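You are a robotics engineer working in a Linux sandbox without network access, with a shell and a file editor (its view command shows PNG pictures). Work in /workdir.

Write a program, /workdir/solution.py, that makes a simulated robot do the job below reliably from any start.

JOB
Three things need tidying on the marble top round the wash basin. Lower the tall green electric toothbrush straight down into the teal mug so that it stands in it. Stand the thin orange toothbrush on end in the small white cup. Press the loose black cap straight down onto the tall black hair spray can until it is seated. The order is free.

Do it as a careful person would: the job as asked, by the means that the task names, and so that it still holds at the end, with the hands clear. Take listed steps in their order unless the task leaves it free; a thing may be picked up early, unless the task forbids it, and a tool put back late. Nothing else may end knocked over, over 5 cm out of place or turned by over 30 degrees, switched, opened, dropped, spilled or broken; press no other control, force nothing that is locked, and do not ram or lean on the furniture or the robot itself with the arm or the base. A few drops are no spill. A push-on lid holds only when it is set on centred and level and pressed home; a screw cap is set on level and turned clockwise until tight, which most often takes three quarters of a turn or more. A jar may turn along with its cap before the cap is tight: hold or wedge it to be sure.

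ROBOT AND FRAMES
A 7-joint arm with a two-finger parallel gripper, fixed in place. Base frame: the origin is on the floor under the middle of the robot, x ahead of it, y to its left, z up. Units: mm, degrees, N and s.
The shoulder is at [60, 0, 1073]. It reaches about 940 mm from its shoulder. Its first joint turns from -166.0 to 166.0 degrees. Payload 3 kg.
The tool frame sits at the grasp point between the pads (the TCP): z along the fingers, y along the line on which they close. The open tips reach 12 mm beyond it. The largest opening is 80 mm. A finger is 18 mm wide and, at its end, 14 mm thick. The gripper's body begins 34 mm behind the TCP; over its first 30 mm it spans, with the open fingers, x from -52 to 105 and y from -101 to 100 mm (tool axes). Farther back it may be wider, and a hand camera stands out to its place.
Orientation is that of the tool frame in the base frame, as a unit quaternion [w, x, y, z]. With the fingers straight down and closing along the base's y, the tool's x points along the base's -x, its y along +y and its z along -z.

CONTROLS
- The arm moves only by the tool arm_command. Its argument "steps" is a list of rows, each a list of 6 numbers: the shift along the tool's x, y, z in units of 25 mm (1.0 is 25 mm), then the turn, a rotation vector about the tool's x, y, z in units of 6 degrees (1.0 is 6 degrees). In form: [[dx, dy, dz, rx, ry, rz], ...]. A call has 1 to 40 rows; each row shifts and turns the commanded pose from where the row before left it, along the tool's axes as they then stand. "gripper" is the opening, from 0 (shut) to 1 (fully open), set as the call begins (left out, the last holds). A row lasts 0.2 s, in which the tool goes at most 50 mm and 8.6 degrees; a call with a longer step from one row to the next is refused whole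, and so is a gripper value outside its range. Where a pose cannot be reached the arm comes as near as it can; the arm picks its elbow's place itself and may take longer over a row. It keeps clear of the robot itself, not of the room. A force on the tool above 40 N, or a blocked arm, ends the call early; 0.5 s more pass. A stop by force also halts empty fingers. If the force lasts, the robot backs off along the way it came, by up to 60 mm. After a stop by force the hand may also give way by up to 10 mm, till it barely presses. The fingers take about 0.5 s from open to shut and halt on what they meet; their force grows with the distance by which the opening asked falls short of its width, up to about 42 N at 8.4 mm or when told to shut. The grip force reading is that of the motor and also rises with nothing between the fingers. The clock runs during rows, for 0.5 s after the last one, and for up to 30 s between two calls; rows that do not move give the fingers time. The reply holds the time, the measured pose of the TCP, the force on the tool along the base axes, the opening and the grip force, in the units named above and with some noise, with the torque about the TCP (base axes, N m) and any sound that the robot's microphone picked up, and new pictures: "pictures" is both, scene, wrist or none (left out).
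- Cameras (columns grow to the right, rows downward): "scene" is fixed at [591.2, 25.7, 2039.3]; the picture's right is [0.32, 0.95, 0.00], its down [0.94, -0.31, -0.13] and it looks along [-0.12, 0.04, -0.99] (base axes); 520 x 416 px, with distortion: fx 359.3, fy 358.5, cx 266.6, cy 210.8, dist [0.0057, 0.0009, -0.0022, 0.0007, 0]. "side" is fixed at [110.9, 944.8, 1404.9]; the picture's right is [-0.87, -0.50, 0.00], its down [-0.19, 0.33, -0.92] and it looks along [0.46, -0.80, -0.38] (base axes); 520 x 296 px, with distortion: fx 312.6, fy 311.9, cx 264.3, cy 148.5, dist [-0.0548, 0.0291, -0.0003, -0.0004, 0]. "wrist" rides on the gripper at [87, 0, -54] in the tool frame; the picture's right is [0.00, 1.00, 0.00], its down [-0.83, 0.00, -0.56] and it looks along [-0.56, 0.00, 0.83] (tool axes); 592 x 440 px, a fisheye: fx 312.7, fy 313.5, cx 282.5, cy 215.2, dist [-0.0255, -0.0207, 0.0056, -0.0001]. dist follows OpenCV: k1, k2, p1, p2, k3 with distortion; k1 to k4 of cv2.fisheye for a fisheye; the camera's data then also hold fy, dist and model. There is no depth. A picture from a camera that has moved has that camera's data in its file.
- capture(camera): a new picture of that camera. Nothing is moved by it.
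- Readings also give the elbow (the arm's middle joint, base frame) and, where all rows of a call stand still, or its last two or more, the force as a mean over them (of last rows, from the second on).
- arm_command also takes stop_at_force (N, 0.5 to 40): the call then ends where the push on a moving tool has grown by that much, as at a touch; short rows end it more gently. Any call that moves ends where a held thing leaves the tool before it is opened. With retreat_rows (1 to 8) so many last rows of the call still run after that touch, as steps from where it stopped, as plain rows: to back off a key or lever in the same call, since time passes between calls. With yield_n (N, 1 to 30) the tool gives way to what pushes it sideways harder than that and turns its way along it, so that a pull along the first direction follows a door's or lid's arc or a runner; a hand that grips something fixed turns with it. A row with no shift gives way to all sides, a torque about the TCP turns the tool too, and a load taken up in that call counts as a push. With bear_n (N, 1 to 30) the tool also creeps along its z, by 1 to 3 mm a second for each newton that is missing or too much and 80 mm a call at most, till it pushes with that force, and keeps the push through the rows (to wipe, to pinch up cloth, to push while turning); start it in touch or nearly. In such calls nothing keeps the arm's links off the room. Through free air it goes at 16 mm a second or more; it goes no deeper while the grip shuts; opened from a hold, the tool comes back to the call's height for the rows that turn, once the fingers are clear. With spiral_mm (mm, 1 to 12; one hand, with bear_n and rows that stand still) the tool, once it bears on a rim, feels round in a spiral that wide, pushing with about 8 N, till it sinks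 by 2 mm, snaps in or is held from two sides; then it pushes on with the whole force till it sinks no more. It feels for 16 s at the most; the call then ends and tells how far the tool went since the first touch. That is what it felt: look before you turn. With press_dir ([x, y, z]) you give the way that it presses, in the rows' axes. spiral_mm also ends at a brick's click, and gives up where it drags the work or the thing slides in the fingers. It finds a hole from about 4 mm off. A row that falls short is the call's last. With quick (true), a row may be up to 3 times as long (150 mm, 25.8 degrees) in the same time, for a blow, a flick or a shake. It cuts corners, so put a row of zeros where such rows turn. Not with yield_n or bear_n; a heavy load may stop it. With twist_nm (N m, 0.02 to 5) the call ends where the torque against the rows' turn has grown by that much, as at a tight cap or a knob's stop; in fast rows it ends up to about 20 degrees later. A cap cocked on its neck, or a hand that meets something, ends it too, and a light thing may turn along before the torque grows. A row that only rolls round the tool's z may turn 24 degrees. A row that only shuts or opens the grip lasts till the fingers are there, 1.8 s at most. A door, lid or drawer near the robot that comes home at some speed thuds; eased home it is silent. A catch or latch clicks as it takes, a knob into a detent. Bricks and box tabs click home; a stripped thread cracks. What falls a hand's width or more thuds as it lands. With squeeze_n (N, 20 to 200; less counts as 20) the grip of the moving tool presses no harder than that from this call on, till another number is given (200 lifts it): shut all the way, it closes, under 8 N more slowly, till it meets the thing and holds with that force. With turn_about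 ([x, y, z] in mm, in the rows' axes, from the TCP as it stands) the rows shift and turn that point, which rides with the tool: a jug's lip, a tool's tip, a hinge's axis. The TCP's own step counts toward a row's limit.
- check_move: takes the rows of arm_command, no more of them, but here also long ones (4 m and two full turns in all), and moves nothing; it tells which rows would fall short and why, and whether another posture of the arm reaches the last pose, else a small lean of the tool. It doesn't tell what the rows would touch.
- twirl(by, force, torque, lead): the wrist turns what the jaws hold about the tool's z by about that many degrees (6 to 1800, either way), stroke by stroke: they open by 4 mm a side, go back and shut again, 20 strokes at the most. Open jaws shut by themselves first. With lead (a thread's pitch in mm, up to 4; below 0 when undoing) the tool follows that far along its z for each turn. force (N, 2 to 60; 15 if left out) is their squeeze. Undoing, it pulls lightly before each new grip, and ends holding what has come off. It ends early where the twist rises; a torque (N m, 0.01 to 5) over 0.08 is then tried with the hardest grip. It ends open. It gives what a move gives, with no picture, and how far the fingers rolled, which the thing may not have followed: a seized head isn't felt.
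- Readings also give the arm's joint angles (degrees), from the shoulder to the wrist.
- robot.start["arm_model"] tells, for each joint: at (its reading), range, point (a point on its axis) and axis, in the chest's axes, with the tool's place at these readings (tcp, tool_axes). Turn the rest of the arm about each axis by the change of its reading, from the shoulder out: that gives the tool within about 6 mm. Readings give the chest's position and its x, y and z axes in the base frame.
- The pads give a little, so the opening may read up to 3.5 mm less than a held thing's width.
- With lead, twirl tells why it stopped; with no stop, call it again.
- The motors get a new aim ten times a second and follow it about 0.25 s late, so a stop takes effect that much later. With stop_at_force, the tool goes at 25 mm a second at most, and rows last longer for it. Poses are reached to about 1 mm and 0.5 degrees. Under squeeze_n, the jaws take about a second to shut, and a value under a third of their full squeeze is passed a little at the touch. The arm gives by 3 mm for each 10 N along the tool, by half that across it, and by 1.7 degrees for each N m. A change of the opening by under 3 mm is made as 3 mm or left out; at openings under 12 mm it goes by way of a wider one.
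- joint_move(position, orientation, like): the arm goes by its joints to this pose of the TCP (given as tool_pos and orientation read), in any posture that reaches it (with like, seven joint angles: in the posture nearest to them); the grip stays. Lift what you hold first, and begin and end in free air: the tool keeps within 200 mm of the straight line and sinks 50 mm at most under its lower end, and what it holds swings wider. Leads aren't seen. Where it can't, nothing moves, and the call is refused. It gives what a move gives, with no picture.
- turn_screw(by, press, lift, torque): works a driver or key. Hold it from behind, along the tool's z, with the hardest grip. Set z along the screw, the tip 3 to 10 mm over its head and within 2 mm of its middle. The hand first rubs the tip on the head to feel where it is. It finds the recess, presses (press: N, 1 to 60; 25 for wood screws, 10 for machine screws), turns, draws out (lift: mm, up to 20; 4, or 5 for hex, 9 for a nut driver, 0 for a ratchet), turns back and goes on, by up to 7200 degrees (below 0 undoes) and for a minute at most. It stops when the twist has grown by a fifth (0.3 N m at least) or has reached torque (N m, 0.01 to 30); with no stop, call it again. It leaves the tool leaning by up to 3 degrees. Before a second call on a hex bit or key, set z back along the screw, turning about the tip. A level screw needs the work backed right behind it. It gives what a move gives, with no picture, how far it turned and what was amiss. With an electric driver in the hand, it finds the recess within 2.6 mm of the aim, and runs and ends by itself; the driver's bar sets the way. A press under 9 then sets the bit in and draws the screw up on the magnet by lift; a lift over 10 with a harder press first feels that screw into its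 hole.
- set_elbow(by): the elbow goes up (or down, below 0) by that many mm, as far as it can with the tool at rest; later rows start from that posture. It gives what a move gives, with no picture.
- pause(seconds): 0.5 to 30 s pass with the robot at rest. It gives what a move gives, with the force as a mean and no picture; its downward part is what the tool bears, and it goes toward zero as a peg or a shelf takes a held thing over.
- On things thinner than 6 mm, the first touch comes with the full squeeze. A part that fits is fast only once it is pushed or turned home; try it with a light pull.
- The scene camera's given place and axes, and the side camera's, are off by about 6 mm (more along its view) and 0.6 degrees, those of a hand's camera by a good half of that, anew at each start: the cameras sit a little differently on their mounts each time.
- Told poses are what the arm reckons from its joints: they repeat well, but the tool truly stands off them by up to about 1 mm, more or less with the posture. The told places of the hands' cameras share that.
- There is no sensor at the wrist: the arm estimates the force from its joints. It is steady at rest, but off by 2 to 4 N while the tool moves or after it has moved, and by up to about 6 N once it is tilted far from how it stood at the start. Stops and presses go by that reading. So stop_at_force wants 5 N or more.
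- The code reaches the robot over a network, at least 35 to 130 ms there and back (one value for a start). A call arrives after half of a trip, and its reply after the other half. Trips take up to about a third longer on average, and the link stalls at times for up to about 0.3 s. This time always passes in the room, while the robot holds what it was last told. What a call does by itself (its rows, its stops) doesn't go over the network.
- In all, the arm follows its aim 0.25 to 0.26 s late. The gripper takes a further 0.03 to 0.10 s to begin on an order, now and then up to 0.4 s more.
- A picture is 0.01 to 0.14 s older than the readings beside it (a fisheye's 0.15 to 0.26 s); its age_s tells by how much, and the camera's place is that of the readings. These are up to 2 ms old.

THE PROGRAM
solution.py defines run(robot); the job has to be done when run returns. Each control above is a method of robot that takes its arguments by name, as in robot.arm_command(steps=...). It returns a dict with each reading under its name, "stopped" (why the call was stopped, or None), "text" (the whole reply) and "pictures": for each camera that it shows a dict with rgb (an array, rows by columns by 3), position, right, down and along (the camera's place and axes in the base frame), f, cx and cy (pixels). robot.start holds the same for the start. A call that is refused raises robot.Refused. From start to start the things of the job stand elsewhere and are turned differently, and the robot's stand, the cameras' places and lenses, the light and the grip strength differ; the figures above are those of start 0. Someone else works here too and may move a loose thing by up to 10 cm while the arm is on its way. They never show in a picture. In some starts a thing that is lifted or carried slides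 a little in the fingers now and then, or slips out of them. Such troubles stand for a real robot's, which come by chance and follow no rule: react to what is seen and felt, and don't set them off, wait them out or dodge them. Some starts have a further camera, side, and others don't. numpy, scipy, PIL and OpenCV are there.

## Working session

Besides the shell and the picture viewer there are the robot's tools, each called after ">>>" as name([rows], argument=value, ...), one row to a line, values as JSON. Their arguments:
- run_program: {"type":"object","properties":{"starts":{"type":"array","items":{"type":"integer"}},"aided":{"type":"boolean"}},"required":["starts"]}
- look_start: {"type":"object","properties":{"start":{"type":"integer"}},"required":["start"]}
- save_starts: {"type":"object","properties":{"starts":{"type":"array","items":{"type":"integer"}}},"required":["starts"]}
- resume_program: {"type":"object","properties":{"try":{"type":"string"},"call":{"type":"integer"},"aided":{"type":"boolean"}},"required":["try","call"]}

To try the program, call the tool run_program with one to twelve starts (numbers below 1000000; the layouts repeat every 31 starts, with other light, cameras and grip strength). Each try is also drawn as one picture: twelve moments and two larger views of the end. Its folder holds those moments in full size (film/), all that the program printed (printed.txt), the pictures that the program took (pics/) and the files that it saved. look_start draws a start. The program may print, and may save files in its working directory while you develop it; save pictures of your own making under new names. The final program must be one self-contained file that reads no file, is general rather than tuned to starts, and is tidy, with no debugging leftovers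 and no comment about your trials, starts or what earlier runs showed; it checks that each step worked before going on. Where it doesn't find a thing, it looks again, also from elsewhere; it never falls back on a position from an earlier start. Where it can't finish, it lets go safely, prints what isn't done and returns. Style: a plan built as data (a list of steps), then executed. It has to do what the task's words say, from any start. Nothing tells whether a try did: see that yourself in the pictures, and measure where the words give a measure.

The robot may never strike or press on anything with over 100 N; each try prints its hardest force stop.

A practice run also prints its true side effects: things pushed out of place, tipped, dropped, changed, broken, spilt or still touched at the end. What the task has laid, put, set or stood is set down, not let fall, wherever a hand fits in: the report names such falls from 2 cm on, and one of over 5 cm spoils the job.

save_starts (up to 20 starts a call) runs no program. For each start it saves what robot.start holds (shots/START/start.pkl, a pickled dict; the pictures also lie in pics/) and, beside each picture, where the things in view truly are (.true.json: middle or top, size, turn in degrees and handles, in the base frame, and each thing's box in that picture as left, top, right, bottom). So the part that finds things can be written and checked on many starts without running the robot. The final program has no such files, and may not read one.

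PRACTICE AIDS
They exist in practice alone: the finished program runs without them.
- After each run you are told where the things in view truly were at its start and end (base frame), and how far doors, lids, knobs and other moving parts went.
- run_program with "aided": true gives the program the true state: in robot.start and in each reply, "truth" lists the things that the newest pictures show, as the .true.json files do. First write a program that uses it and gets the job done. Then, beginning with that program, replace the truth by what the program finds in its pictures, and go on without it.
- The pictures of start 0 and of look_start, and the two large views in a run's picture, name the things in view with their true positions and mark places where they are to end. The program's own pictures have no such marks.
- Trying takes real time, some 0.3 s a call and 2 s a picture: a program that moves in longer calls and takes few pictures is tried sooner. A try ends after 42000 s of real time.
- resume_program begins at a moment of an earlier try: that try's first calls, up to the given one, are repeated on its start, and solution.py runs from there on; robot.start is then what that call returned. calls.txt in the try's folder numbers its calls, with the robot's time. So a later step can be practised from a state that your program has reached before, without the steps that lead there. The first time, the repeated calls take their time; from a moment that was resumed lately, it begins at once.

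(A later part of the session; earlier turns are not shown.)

```bash
cd /workdir && wc -l src/*.py && cat src/70_skills.py
```

```text
  218 src/10_base.py
  108 src/20_camera.py
  115 src/25_room.py
  157 src/30_vision.py
  198 src/35_tracker.py
   56 src/40_chain.py
   94 src/45_space.py
  295 src/50_planner.py
   62 src/60_arm.py
  453 src/70_skills.py
 1756 total
# ---------------------------------------------------------------- doing the work

# A job: the thing to move, how high above its seat it hovers, and how it is finished there.
Job = namedtuple("Job", "words item hover finish")

# Where the hand camera looks from, in the vanity's frame: the TCP, and the fingers' azimuth, tilt and camera side.
LEFT_LOOKOUTS = (((20, 250, 300), 20, 0, False), ((-20, 190, 290), 50, 45, True))
RIGHT_LOOKOUTS = (((0, -170, 290), -45, 45, True), ((20, -250, 300), -15, 0, False))
OTHER_LOOKOUTS = (((-120, 0, 300), 0, 10, False), ((-130, 340, 300), 0, 30, True), ((90, 130, 300), 90, 40, True),
                  ((90, -110, 300), -90, 40, True), ((-130, -330, 300), 0, 30, True))
# Stands for whatever may be on the counter, as long as that has not been looked at.
UNKNOWN = Model("unknown", 225, 0, 0, ((0, 225, 560),), ())
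# The cap snaps on only within a few mm of the can's middle; it is tried so much farther ahead each time.
CAP_SHIFTS = (3, -6, 3)
ATTEMPTS, REPEATS = 12, 3


class Tidier:
    def __init__(self, robot):
        self.arm, self.tracker, self.planner, self.view = Arm(robot), None, None, None
        self.hold, self.rest, self.shifted = None, None, False
        self.off_centre, self.cap_shifts = False, itertools.cycle(CAP_SHIFTS)

    # ---- getting about and looking

    def travel(self, pose, near=None):
        """Through free air to a pose, in the posture nearest to the given one or else in the best."""
        if near is None:
            q, cost = self.planner.reach([pose], np.zeros((1, 0, 3)), self.planner.space(), self.arm.q)
            good = np.isfinite(cost)
        else:
            q, good = self.arm.chain.solve(pose.pos[None], pose.rot[None], near[None], 20, 0)
        if not good[0]:
            raise Trouble("a pose is out of reach")
        load = self.hold.thing if self.hold else None
        path = self.planner.route(self.arm.q, q[0], hand_balls(self.arm.opening), load)
        try:
            self.arm.swing(path)
        except Trouble:
            self.tracker.doubted |= set(self.near_the_hand())
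            raise

    def rise(self):
        """Straight up until the hand is above the tallest things, as far as the arm can."""
        pose = self.arm.pose
        lowest = (carried(hand_balls(80), pose.pos[None], pose.rot[None])[0] @ [0, 0, 1, -1]).min()
        height = COUNTER + UNKNOWN.height + 15 - lowest
        if height > 0:
            q, _ = self.arm.chain.solve(pose.pos[None] + height * UP, pose.rot[None], self.arm.q[None], 20, 0)
            self.travel(self.arm.chain.pose(q[0]), q[0])

    def picture(self):
        """A new view, in which what the fingers hold is checked."""
        self.view = self.arm.look()
        if self.hold:
            self.check_grip()
            self.shifted = self.shifted or self.hold.has_shifted(self.view, self.arm.opening)
            self.view.load = self.hold.thing.carried_by(self.view.tool)
        return self.view

    def near_the_hand(self):
        return [model for model in filter(self.tracker.knows, NEEDED)
                if np.linalg.norm((self.tracker.things[model].foot - self.arm.pose.pos)[:2]) < 300]

    def look(self, *closely):
        """Looks whether everything near the hand is still in its place, and measures the named things anew."""
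        view, tracker = self.picture(), self.tracker
        for model in self.near_the_hand():
            covered = model in tracker.delivered or model is CAN and CAP in tracker.delivered
            if not covered and not tracker.follow(model, view, model in closely):
                tracker.doubted |= {model} | {item for item in tracker.delivered if SEATS[item][0] is model}
                raise Trouble(f"the {model.name} is no longer where it was")

    def look_from(self, lookouts):
        vanity, views = self.tracker.vanity, []
        for place, azimuth, tilt, camera_ahead in lookouts:
            try:
                self.travel(Pose(vanity.world(place), hand_turn(vanity.yaw + azimuth, tilt, camera_ahead)))
                views.append(self.picture())
            except Trouble as trouble:
                print(f"skipping a view: {trouble}")
        return views

    def look_for(self, models, lookouts, views=()):
        """Looks from one place after another until two views or more show each of the things."""
        tracker = self.tracker
        for lookout in lookouts:
            if not all(map(tracker.knows, models)):
                views = [*views, *self.look_from([lookout])]
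                for model in models if len(views) > 1 else ():
                    if not tracker.knows(model) and not tracker.find(model, views) and len(views) > 2:
                        tracker.find(model, views[-2:])

    def look_again(self, models, near):
        """Rises clear of whatever may have come to stand below and finds the things anew, beginning near a place."""
        self.rise()
        tracker = self.tracker
        for model in models:
            tracker.things.pop(model, None)
        if not self.hold:
            self.arm.grip(80)
            self.planner.things = {UNKNOWN: Thing(UNKNOWN, tracker.vanity.origin, UP)}
        this, other = (LEFT_LOOKOUTS, RIGHT_LOOKOUTS)[::1 if tracker.vanity.local(near)[1] > 0 else -1]
        try:
            self.look_for(models, this + OTHER_LOOKOUTS + other)
        finally:
            self.planner.things = tracker.things

    def find_the_vanity(self):
        chain = self.arm.chain
        self.arm.grip(80)
        for azimuth, radius in ((0, 270), (-40, 270), (40, 270), (0, 350), (-85, 270), (85, 270)):
< truncated lines 185-202 >
...vanity = self.planner.vanity = refine_vanity(views, vanity)[0]
        for model in 2 * (NEEDED + BYSTANDERS):
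            self.tracker.find(model, views)
        self.look_for(NEEDED, OTHER_LOOKOUTS, views)
        self.planner.things = self.tracker.things

    @contextmanager
    def close_in(self):
        """Work near the things: after any trouble the hand goes back to where it began."""
        way_out = self.arm.aim
        try:
            yield
        except Trouble:
            self.arm.glide(way_out, step=10)
            raise

    def feel(self, target, step=5.0):
        """A move that is to touch nothing. If it does, a thing in the fingers may not be where it is taken to be."""
        if not self.arm.glide(target, step, stop_at_force=8) and self.arm.pose.gap(target)[0] > 3.5:
            if self.hold:
                self.shifted = True
                self.tracker.doubted.add(SEATS[self.hold.model][0])
            raise Trouble("something is in the hand's way")

    # ---- taking a thing up

    def pose_at(self, pose, thing):
        """A pose that was planned for a thing, kept up with the latest measure of that thing's place."""
        now = self.tracker.things[thing.model]
        if now.offset(thing) > 25:
            raise Trouble(f"the {thing.model.name} lies otherwise than it seemed")
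        rot = turn_between(thing.axis, now.axis)
        return Pose(now.foot + rot @ (pose.pos - thing.foot), rot @ pose.rot)

    def touch(self, thing, press):
        """Sets the shut fingertips down on a thing."""
        self.arm.grip(0, squeeze_n=200)
        self.travel(press.pose.shifted(STANDOFF * UP), press.q)
        with self.close_in():
            for height in (35, 13):
                self.look(thing.model)
                self.feel(self.pose_at(press.pose, thing).shifted(height * UP))
            self.look(thing.model)
            if self.arm.glide(self.pose_at(press.pose, thing).shifted(-7 * UP), 1.5, stop_at_force=6):
                self.tracker.doubted.add(thing.model)
                raise Trouble(f"the fingers did not meet the {thing.model.name}")

    def drag(self, thing, press, shift):
        """Slides a lying thing over the marble under the light press of the shut fingers."""
        self.touch(thing, press)
        pressed = self.arm.pose.shifted(-1.5 * UP)
        self.arm.glide(pressed, pressing=True)
        self.arm.glide(pressed.shifted(shift), step=6, pressing=True, stop_at_force=12)
        self.arm.glide(self.arm.aim.shifted(STANDOFF * UP))
        self.look_again([thing.model], thing.foot + shift)

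    def take(self, thing, pick):
        """Closes in on the thing with a look at each stage, grips it and lifts it."""
        self.arm.grip(pick.opening)
        self.travel(pick.pose.backed(STANDOFF), pick.q)
        with self.close_in():
            for distance in (35, 0):
                self.look(thing.model)
                self.feel(self.pose_at(pick.pose, thing).backed(distance))
            self.look(thing.model)
            self.arm.grip(0, squeeze_n=HOLDS[thing.model].squeeze)
            narrowest, widest = HOLDS[thing.model].widths
            if not narrowest < self.arm.opening < widest:
                self.arm.grip(pick.opening)
                self.tracker.doubted.add(thing.model)
                raise Trouble(f"the fingers missed the {thing.model.name}")
        self.tracker.delivered.discard(thing.model)
        self.hold = Hold(self.tracker.things.pop(thing.model), self.picture(), self.arm.opening)
        self.rest, self.shifted = pick._replace(pose=self.arm.aim, q=self.arm.q), False
        self.arm.glide(self.arm.aim.shifted(LIFT * UP), step=8)
        self.picture()
        self.check_hold()

    def move(self, thing, pick, rest):
        """Takes a thing up and sets it down elsewhere on the marble."""
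        self.take(thing, pick)
        self.rest = next(iter(self.planner.places(self.hold.thing, rest, LIFT, self.arm.q)), self.rest)
        self.put_down()

    def fetch(self, job):
        """Takes the job's thing up; one that is badly placed for that is first slid aside or set down elsewhere."""
        for changes_left in (3, 2, 1, 0):
            self.require(job)
            thing = self.tracker.things[job.item]
            task = thing, self.tracker.goal(job.item), job.hover, self.arm.q
            pick, slide, detour = self.planner.transfer(*task), None, None
            # Only on the level is the cap's place known well enough for it to meet the can.
            unsure = job.item is CAP and self.tracker.evidence[CAP][1] is LOOSE
            if changes_left and (unsure or not pick):
                detour, rest = self.planner.restage(*task)
            if changes_left and not (unsure and detour) and (not pick or job.item is BRUSH and pick.cost > 3.5):
                limit = pick.cost + changes_left - 2 if pick else detour.cost if detour else 24
                slide = self.planner.drag(*task, limit)
            if slide:
                self.drag(thing, *slide)
            elif detour:
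                self.move(thing, detour, rest)
            elif pick:
                return self.take(thing, pick)
            else:
                break
        self.tracker.doubted.add(job.item)
        raise Trouble(f"there is no room to grasp the {job.item.name}")

    def check_grip(self):
        if self.arm.opening < 3:
            name, self.hold = self.hold.model.name, None
            self.tracker.doubted |= set(self.near_the_hand())
            raise Trouble(f"the {name} slipped out of the fingers")

    def check_hold(self):
        if self.shifted:
            raise Trouble(f"the {self.hold.model.name} has shifted in the fingers")

    # ---- putting it in its place

    def vantage(self, job, hover, q):
        """The nearest pose to the hover from which the fingers and their load leave the target in plain view."""
        target = self.tracker.things[SEATS[job.item][0]]
        sight, best = Sight([self.view], target.model, []), (hover, 0.0)
        for pose in self.planner.vantages(hover, q, self.hold.thing):
            shown = sight.judge(target.seen_from(pose).carried_by(self.view.tool))[1]
            if shown > best[1] + 0.05:
                best = pose, shown
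            if shown > 0.75:
                break
        return best[0]

    def steer(self, job, height, step=5.0):
        """Looks at the target and the hold, then brings the held thing upright and centred so high above its seat."""
        self.look(SEATS[job.item][0])
        self.check_hold()
        self.feel(setting(self.hold.thing, self.tracker.goal(job.item), self.arm.aim.rot).shifted(height * UP), step)

    def deliver(self, job):
        places = self.planner.places(self.hold.thing, self.tracker.goal(job.item), job.hover, self.arm.q)
        if not places:
            self.put_down()
            raise Trouble(f"the {job.item.name} cannot be set in its place the way it is held")
        place = places[0]
        self.travel(self.vantage(job, place.pose.shifted(job.hover * UP), place.q), place.q)
        with self.close_in():
            self.steer(job, job.hover, step=10)
        with self.close_in():
            job.finish(self, job)
        self.tracker.delivered.add(job.item)
        self.let_go(place.opening)

    def lower_in(self, job):
        """Straight down into the vessel until its floor is felt."""
        vessel = SEATS[job.item][0]
        depth = vessel.height - VESSEL_FLOOR
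        self.steer(job, depth + 10)
        self.steer(job, depth - 30)
        floor = self.arm.aim.shifted((30 - depth) * UP)
        if job.item is BRUSH:
            # Should it tip, it tips towards its bristles, which face the hand: there the rim is to be near.
            floor = floor.shifted(-8 * unit(floor.rot[:, 2] * [1, 1, 0]))
        beyond = np.clip(floor.pos[2] - COUNTER - vessel.height - 18, 10, 25)
        if self.arm.glide(floor.shifted(8 * UP), 5, stop_at_force=6):
            if self.arm.glide(floor.shifted(-beyond * UP), 1.5, stop_at_force=6):
                self.shifted = True
                self.tracker.doubted.add(vessel)
                raise Trouble(f"the floor of the {vessel.name} was not felt")

    def press_on(self, job):
        """Straight down onto the can, and on until the cap snaps home."""
        self.steer(job, 34)
        self.steer(job, 12)
        trim = (self.tracker.goal(CAP).foot - self.hold.thing.carried_by(self.arm.pose).foot) * [1, 1, 0]
        if self.off_centre:
            trim += next(self.cap_shifts) * unit((self.arm.pose.pos - self.view.pos) * [1, 1, 0])
        self.feel(self.arm.aim.shifted(trim))
        seat, self.off_centre, self.arm.snapped = self.arm.aim.shifted(-12 * UP), False, False
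        self.arm.glide(seat.shifted(-8 * UP), 1.2, stop_at_force=6)
        if self.arm.pose.pos[2] > seat.pos[2] + 8 and not self.arm.snapped:
            self.shifted = True
            raise Trouble("the cap met the can too early")
        self.push()

    def push(self):
        """Harder and harder down until a snap is heard, the force is ample or the fingers slide; then eases off."""
        top = self.arm.pose.pos[2]
        for _ in range(12):
            if self.arm.snapped or self.arm.force[2] > 30 or self.arm.pose.pos[2] < top - 4:
                break
            self.arm.glide(self.arm.aim.shifted(-2 * UP), 1.0, pressing=True)
        self.arm.glide(self.arm.aim.shifted((self.arm.pose.pos[2] - self.arm.aim.pos[2]) * UP))

    def press_home(self):
        """Pushes a cap that sits loose on the can home with the fingertips."""
        cap = self.tracker.things[CAP]
        press = self.planner.press([cap.at(CAP.height)], 0 * UP, self.planner.space(without=[CAP, CAN]), self.arm.q)
        if not press:
            raise Trouble("there is no room to press on the cap")
        self.touch(cap, press)
        self.push()
        self.arm.glide(self.arm.aim.shifted(STANDOFF * UP))
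        self.off_centre = not self.arm.snapped

    def let_go(self, opening):
        thing, self.hold = self.hold.thing.carried_by(self.arm.pose), None
        self.arm.grip(opening)
        self.tracker.things[thing.model] = thing
        self.tracker.doubted.add(thing.model)
        self.arm.glide(self.arm.aim.backed(RETREAT), step=8)

    def put_down(self):
        """Sets the held thing down by touch: where it was taken from, unless another place has been chosen."""
        model, rest = self.hold.model, self.rest
        above = rest.pose.shifted(LIFT * UP)
        if max(self.arm.aim.gap(above)) > 4:
            sag = HOLDS[model].sag if self.shifted and model is ELECTRIC else 0.0
            self.arm.glide(self.arm.aim.shifted(sag * UP), step=8)
            self.travel(above.shifted(sag * UP), rest.q)
            self.check_grip()
            self.arm.glide(above, 5, stop_at_force=6)
        if not self.arm.stopped:
            self.arm.glide(rest.pose.shifted(-10 * UP), 2.5, stop_at_force=6)
        slide = self.arm.pose.pos[2] - rest.pose.pos[2]
        if model is ELECTRIC and slide > 45:
            # Its bristles may rest on a finger: the loosened fingers go down the neck before they part.
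            self.arm.grip(14)
            self.arm.glide(self.arm.aim.shifted((35 - slide) * UP), 2.5, stop_at_force=6)
        self.let_go(rest.opening)

    # ---- whole jobs

    def require(self, job):
        """Finds the things that are in doubt, and those of the job if they are not known."""
        tracker, target = self.tracker, SEATS[job.item][0]
        wanted = [target] if self.hold else [target, job.item]
        missing = [m for m in NEEDED if m in tracker.doubted or m in wanted and not tracker.knows(m)]
        if missing:
            near = next((tracker.things[m].foot for m in missing + wanted if m in tracker.things), self.arm.pose.pos)
            self.look_again(missing, near)
        for model in wanted:
            if not tracker.knows(model):
                raise Lost(f"the {model.name} is nowhere to be seen")

    def is_done(self, job):
        return bool(self.tracker) and self.tracker.is_seated(job.item) and (job.item is not CAP or self.arm.snapped)

    def attempt(self, job):
        if self.hold:
            self.picture()
            if self.shifted:
                self.put_down()
        self.require(job)
        if not self.tracker.is_seated(job.item) or job.item is CAP and self.off_centre:
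            if not self.hold:
                self.fetch(job)
            self.deliver(job)
            if job.item is not CAP:
                self.tracker.doubted.add(SEATS[job.item][0])
        elif not self.is_done(job):
            self.press_home()
            self.tracker.doubted.add(CAP)
        self.require(job)

    def perform(self, job):
        troubles = []
        for _ in range(ATTEMPTS):
            if self.is_done(job):
                break
            try:
                self.attempt(job)
            except (Trouble, self.arm.robot.Refused) as trouble:
                print(f"{job.words}: {trouble}")
                troubles.append(str(trouble))
                if isinstance(trouble, Lost) or troubles[-REPEATS:] == REPEATS * troubles[-1:]:
                    break
        if self.hold:
            self.put_down()

    def straighten(self, job):
        """A toothbrush that has tipped across its vessel is stood up anew, provided it is easy to take."""
        tracker = self.tracker
        for _ in range(2):
            thing = tracker.things.get(job.item)
            if not tracker.is_seated(job.item) or thing.tilt < 19:
                break
            if self.planner.transfer(thing, tracker.goal(job.item), job.hover, self.arm.q, 9):
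                tracker.delivered.discard(job.item)
                self.perform(job)

    def review(self):
        """Looks once more at the toothbrushes, which were left alone while the hand worked elsewhere."""
        models = [model for model in (MUG, ELECTRIC, CUP, BRUSH) if model in self.tracker.things]
        if models:
            self.look_again(models, self.tracker.things[models[0]].foot)


JOBS = (
    Job("stand the electric toothbrush in the mug", ELECTRIC, 165, Tidier.lower_in),
    Job("stand the orange toothbrush in the cup", BRUSH, 115, Tidier.lower_in),
    Job("press the cap onto the spray can", CAP, 50, Tidier.press_on),
)
PLAN = [
    (Tidier.survey,),
    *((Tidier.perform, job) for job in JOBS),
    (Tidier.straighten, JOBS[1]),
    (Tidier.review,),
    *((Tidier.perform, job) for job in JOBS),
    (Tidier.rise,),
]


def run(robot):
    tidier = Tidier(robot)
    for step, *arguments in PLAN:
        try:
            step(tidier, *arguments)
        except (Trouble, robot.Refused) as trouble:
            print(f"{step.__name__}: {trouble}")
            if step is Tidier.survey or tidier.hold:
                break
    for job in JOBS:
        print(("done: " if tidier.is_done(job) else "NOT done: ") + job.words)
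```

```bash
cd /workdir && cat src/10_base.py src/60_arm.py
```

```text
"""Tidy the wash basin: electric toothbrush into the mug, thin toothbrush into the cup, cap onto the can.

Lengths are in mm, angles in degrees, and places in the robot's base frame unless said otherwise.
"""
import itertools
from collections import namedtuple
from contextlib import contextmanager
from dataclasses import dataclass, replace

import cv2
import numpy as np
from scipy.ndimage import map_coordinates
from scipy.optimize import least_squares
from scipy.sparse.csgraph import dijkstra
from scipy.spatial.transform import Rotation

UP = np.array([0.0, 0.0, 1.0])


class Trouble(Exception):
    """An attempt cannot go on as planned."""


class Lost(Trouble):
    """A thing has been looked for everywhere in vain."""


# ---------------------------------------------------------------- geometry

def unit(v):
    return v / np.maximum(np.linalg.norm(v, axis=-1, keepdims=True), 1e-9)


def turn(vector):
    """Rotation matrix of a rotation vector in degrees."""
    return Rotation.from_rotvec(np.asarray(vector, float), degrees=True).as_matrix()


def turn_vector(rot):
    return Rotation.from_matrix(rot).as_rotvec(degrees=True)


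def turn_between(a, b):
    """The smallest rotation that takes direction a to direction b; the nudge picks one if they are opposite."""
    normal = np.cross(a, b + 1e-7)
    return turn(unit(normal) * np.degrees(np.arctan2(np.linalg.norm(normal), a @ b)))


def angle_between(a, b):
    return float(np.degrees(np.arccos(np.clip(unit(a) @ unit(b), -1, 1))))


def heading(degrees):
    a = np.radians(degrees)
    return np.stack([np.cos(a), np.sin(a), np.zeros_like(a)], -1)


def bearing(v):
    return float(np.degrees(np.arctan2(v[1], v[0])))


def hand_turn(azimuth, tilt, camera_ahead):
    """Tool axes with the fingers tilted from straight down towards the azimuth, closing level."""
    sides = 1.0 if camera_ahead else -1.0
    return turn([0, 0, azimuth]) @ turn([0, -tilt, 0]) @ np.diag([sides, -sides, -1.0])


class Pose(namedtuple("Pose", "pos rot")):
    def shifted(self, by):
        return Pose(self.pos + by, self.rot)

    def backed(self, distance):
        return self.shifted(-distance * self.rot[:, 2])

    def towards(self, other, share):
        swing = turn(share * turn_vector(self.rot.T @ other.rot))
        return Pose(self.pos + share * (other.pos - self.pos), self.rot @ swing)

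    def gap(self, other):
        return float(np.linalg.norm(other.pos - self.pos)), float(np.linalg.norm(turn_vector(self.rot.T @ other.rot)))


# ---------------------------------------------------------------- the things

# A piece of a turned solid between two heights along its axis. The cue names the colour that tells it from
# what is around it. Its edges are the Sides, the Foot ring, the Top ring or a whole Ring; f and t bound a label.
# A part may count only if the thing is lying or if it is not, and may stand proud of the axis towards the camera.
Part = namedtuple("Part", "h0 r0 h1 r1 cue edges lying proud", defaults=(None, 0))
# The bulk lists cylinders (h0, h1, radius) that contain the thing; up to the core it has its first part's colour.
Model = namedtuple("Model", "name height core rest_height bulk parts")

ELECTRIC = Model("electric toothbrush", 218, 135, 14.5, ((0, 141, 15), (141, 190, 5), (190, 218, 16)), (
    Part(0, 14.2, 100, 14.5, "green", "SF"), Part(100, 14.5, 139, 11.8, "green", "ST"),
    Part(146, 4.6, 190, 3.8, "pale", "S")))
BRUSH = Model("orange toothbrush", 180, 130, 5, ((0, 150, 6), (150, 180, 9)), (
    Part(1, 3, 10, 5.9, "orange", "SF"), Part(10, 5.9, 102, 5.9, "orange", "S"),
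    Part(102, 6.0, 140, 3.1, "orange", "S"), Part(140, 3.1, 150, 4.6, "orange", "S"),
    Part(150, 4.2, 180, 4.2, "orange", "ST", False), Part(153, 5, 177, 5, "pale", "f", True, 9)))
MUG = Model("teal mug", 95, 90, 31, ((0, 95, 35),), (Part(0, 27.3, 95, 33.5, "teal", "SFT"),))
CUP = Model("white cup", 70, 70, 28, ((0, 70, 30),), (
    Part(70, 30, 70, 30, "pale", "R"), Part(30, 27, 70, 29.5, "pale", "S"), Part(70, 27, 70, 27, "hollow", "R")))
CAN = Model("spray can", 198, 160, 23.5, ((0, 175, 24), (175, 198, 12)), (
    Part(0, 22.7, 170, 22.7, "black", "SFT"), Part(170.7, 18.5, 170.7, 18.5, "bright", "R"),
    Part(186, 7, 198, 7, "bright", "ST")))
CAP = Model("black cap", 40, 35, 24, ((0, 40, 24),), (Part(0, 23.7, 40, 23.5, "black", "SFT"),))
SOAP = Model("soap dispenser", 188, 70, 30, ((0, 140, 40), (140, 188, 30)), (Part(15, 27, 90, 29, "blue", "SFT"),))
GEL = Model("shower gel", 197, 95, 27, ((0, 165, 43), (165, 197, 20)), (
    Part(58, 28, 90, 28, "olive", "ft"), Part(178, 18, 194, 18, "pale", "ST")))
SHAMPOO = Model("shampoo", 166, 160, 22, ((0, 135, 36), (135, 166, 20)), (Part(135, 17, 164, 17, "navy", "SFT"),))
ROSE = Model("rose water", 88, 68, 14, ((0, 88, 17),), (Part(55, 13, 70, 13, "pink", "SF"),))
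VESSEL_FLOOR = 4.0
CAP_SEAT = 170.0


@dataclass(frozen=True)
class Thing:
    """A model at a place: the middle of its foot and the direction from there to its top."""
    model: Model
    foot: np.ndarray
    axis: np.ndarray

    def at(self, height):
        return self.foot + np.multiply.outer(height, self.axis)

    @property
    def middle(self):
        return self.at(self.model.height / 2)

    @property
    def tilt(self):
        return angle_between(self.axis, UP)

    @property
    def is_lying(self):
        return 45 < self.tilt < 135

    def rings(self, grow=0.0):
        """For each cylinder of the bulk, points round both its ends."""
        spokes = heading(np.arange(0, 360, 30.0)) @ turn_between(UP, self.axis).T
        return [np.vstack([self.at(h) + (r + grow) * spokes for h in ends]) for *ends, r in self.model.bulk]

    def seen_from(self, pose):
        return replace(self, foot=(self.foot - pose.pos) @ pose.rot, axis=self.axis @ pose.rot)

    def carried_by(self, pose):
        return replace(self, foot=pose.pos + pose.rot @ self.foot, axis=pose.rot @ self.axis)

    def shifted(self, by):
        return replace(self, foot=self.foot + by)

    def offset(self, other):
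        """The largest shift of either end between two places of the same thing."""
        ends = np.array([0.0, self.model.height])
        return float(np.linalg.norm(self.at(ends) - other.at(ends), axis=1).max())


# ---------------------------------------------------------------- the vanity

COUNTER = 880.0
RIM_HEIGHT = 13.0
BASIN = np.array([235.0, 278.0])
RIM = np.array([227.0, 267.0])
BOWL_MIDDLE, BOWL = np.array([-25.0, 0.0]), np.array([158.0, 212.0])
# Heights in the bowl: of its wall by the share of the way out, and of its floor by the distance from the plug.
BOWL_WALL = ((0.6, 0.7, 0.97, 1.0, 1.01), (-140, -107, -35, -10, 13))
PLUG, BOWL_FLOOR = np.array([17.0, 0.0]), ((17, 21, 200), (-120, -133, -96))
TAP_MIDDLE, TAP_HALF = np.array([120.0, -10.0, 40.0]), np.array([80.0, 22.0, 55.0])
SIDE_WALLS, MIRROR_FRAME = 570.0, 274.0
BACK_EDGE = 288.0
SEALANT = 292.5
COUNTER_HALF_WIDTH = 480.0
WING_FRONT = -97.0


def ellipse_distance(xy, half_axes):
    """Signed distance from an ellipse about the origin, good near its edge."""
    k = np.linalg.norm(xy / half_axes, axis=-1)
    return k * (k - 1) / np.maximum(np.linalg.norm(xy / half_axes ** 2, axis=-1), 1e-9)


class Vanity:
    """The wash stand's own frame: origin on the counter level mid-basin, x towards the mirror."""

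    def __init__(self, x, y, yaw):
        self.origin, self.yaw, self.rot = np.array([x, y, COUNTER]), yaw, turn([0, 0, yaw])

    def local(self, points):
        return (points - self.origin) @ self.rot

    def world(self, points):
        return np.asarray(points, float) @ self.rot.T + self.origin

    @staticmethod
    def edge_margin(p):
        """How far inside the counter's outline local points lie."""
        front = np.maximum(p[..., 0] - WING_FRONT, -ellipse_distance(p[..., :2] - [60, 0], np.array([350.0, 385.0])))
        return np.minimum(np.minimum(BACK_EDGE - p[..., 0], COUNTER_HALF_WIDTH - np.abs(p[..., 1])), front)

    @staticmethod
    def surface(p):
        """The height of the marble, the basin's rim or its bowl under local points."""
        wall = np.interp(np.linalg.norm((p[..., :2] - BOWL_MIDDLE) / BOWL, axis=-1), *BOWL_WALL)
        floor = np.interp(np.linalg.norm(p[..., :2] - PLUG, axis=-1), *BOWL_FLOOR)
        return np.where(np.linalg.norm(p[..., :2] / RIM, axis=-1) < 1, np.maximum(wall, floor), 0.0)

    def height(self, points):
        """How high points of the base frame are above what lies under them."""
        p = self.local(points)
        return p[..., 2] - self.surface(p)

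    def marble_margin(self, p):
        return np.minimum(self.edge_margin(p), ellipse_distance(p[..., :2], RIM))

    def spots(self, step, basin_too=False):
        """A grid of places on the marble."""
        x, y = np.meshgrid(np.arange(-300, BACK_EDGE, step), np.arange(-COUNTER_HALF_WIDTH, COUNTER_HALF_WIDTH, step))
        p = np.stack([x.ravel(), y.ravel(), np.zeros(x.size)], -1)
        return self.world(p[(self.edge_margin(p) if basin_too else self.marble_margin(p)) > 0])
# ---------------------------------------------------------------- driving the arm

STILL = [0.0] * 6


class Arm:
    """The robot's controls in terms of poses. Rows count from the commanded pose, which is kept as the aim."""

    def __init__(self, robot):
        self.robot, self.chain, self.eye, self.snapped = robot, Chain(robot.start), Eye(), False
        self.note(robot.start)

    def note(self, reply, aim=None):
        w, x, y, z = reply["orientation"]
        self.pose = Pose(np.array(reply["tool_pos"], float), Rotation.from_quat([x, y, z, w]).as_matrix())
        self.q, self.opening = np.array(reply["joint angles"], float), float(reply["grip_width"])
        self.force, self.stopped = np.array(reply["ft_force"], float), reply.get("stopped")
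        self.snapped = self.snapped or "snap" in str(reply.get("heard"))
        self.aim = self.pose if aim is None or self.stopped else aim
        return reply

    def rows(self, target, step):
        distance, angle = self.aim.gap(target)
        count = int(min(max(distance / step, angle / 5) + 1, 36))
        poses = [self.aim.towards(target, k / count) for k in range(count + 1)]
        return [[*map(float, (b.pos - a.pos) @ a.rot / 25), *map(float, turn_vector(a.rot.T @ b.rot) / 6)]
                for a, b in zip(poses, poses[1:])]

    def glide(self, target, step=15.0, pressing=False, **options):
        """Straight to the target. True if it got there, False if a touch or anything else ended the move."""
        self.note(self.robot.arm_command(steps=self.rows(target, step) + [STILL], **options), target)
        if not pressing and self.pose.gap(target)[0] > 3:
            self.aim = self.pose
            return False
        return not self.stopped

    def swing(self, path, stride=45.0):
        """Along a path of postures, in joint moves short enough to keep to it."""
        for end in path:
            start = self.q
            count = int(np.abs(end - start).max() / stride) + 1
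            for k in range(1, count + 1):
                q = start + (end - start) * k / count
                pose = self.chain.pose(q)
                x, y, z, w = map(float, Rotation.from_matrix(pose.rot).as_quat())
                try:
                    reply = self.robot.joint_move(position=pose.pos.tolist(), orientation=[w, x, y, z], like=q.tolist())
                except self.robot.Refused as refusal:
                    if stride < 10:
                        raise Trouble(f"a joint move was refused ({refusal})") from refusal
                    self.swing([q], stride / 3)
                    continue
                self.note(reply)
                if self.stopped:
                    raise Trouble(f"the arm was stopped on its way ({self.stopped})")

    def grip(self, opening, **options):
        self.note(self.robot.arm_command(steps=[STILL] * 5, gripper=min(opening / 80, 1.0), **options), self.aim)

    def look(self):
        reply = self.note(self.robot.arm_command(steps=[STILL] * 2, pictures="wrist"), self.aim)
        return View(self.eye, reply["pictures"]["wrist"], self.pose, self.opening)
```

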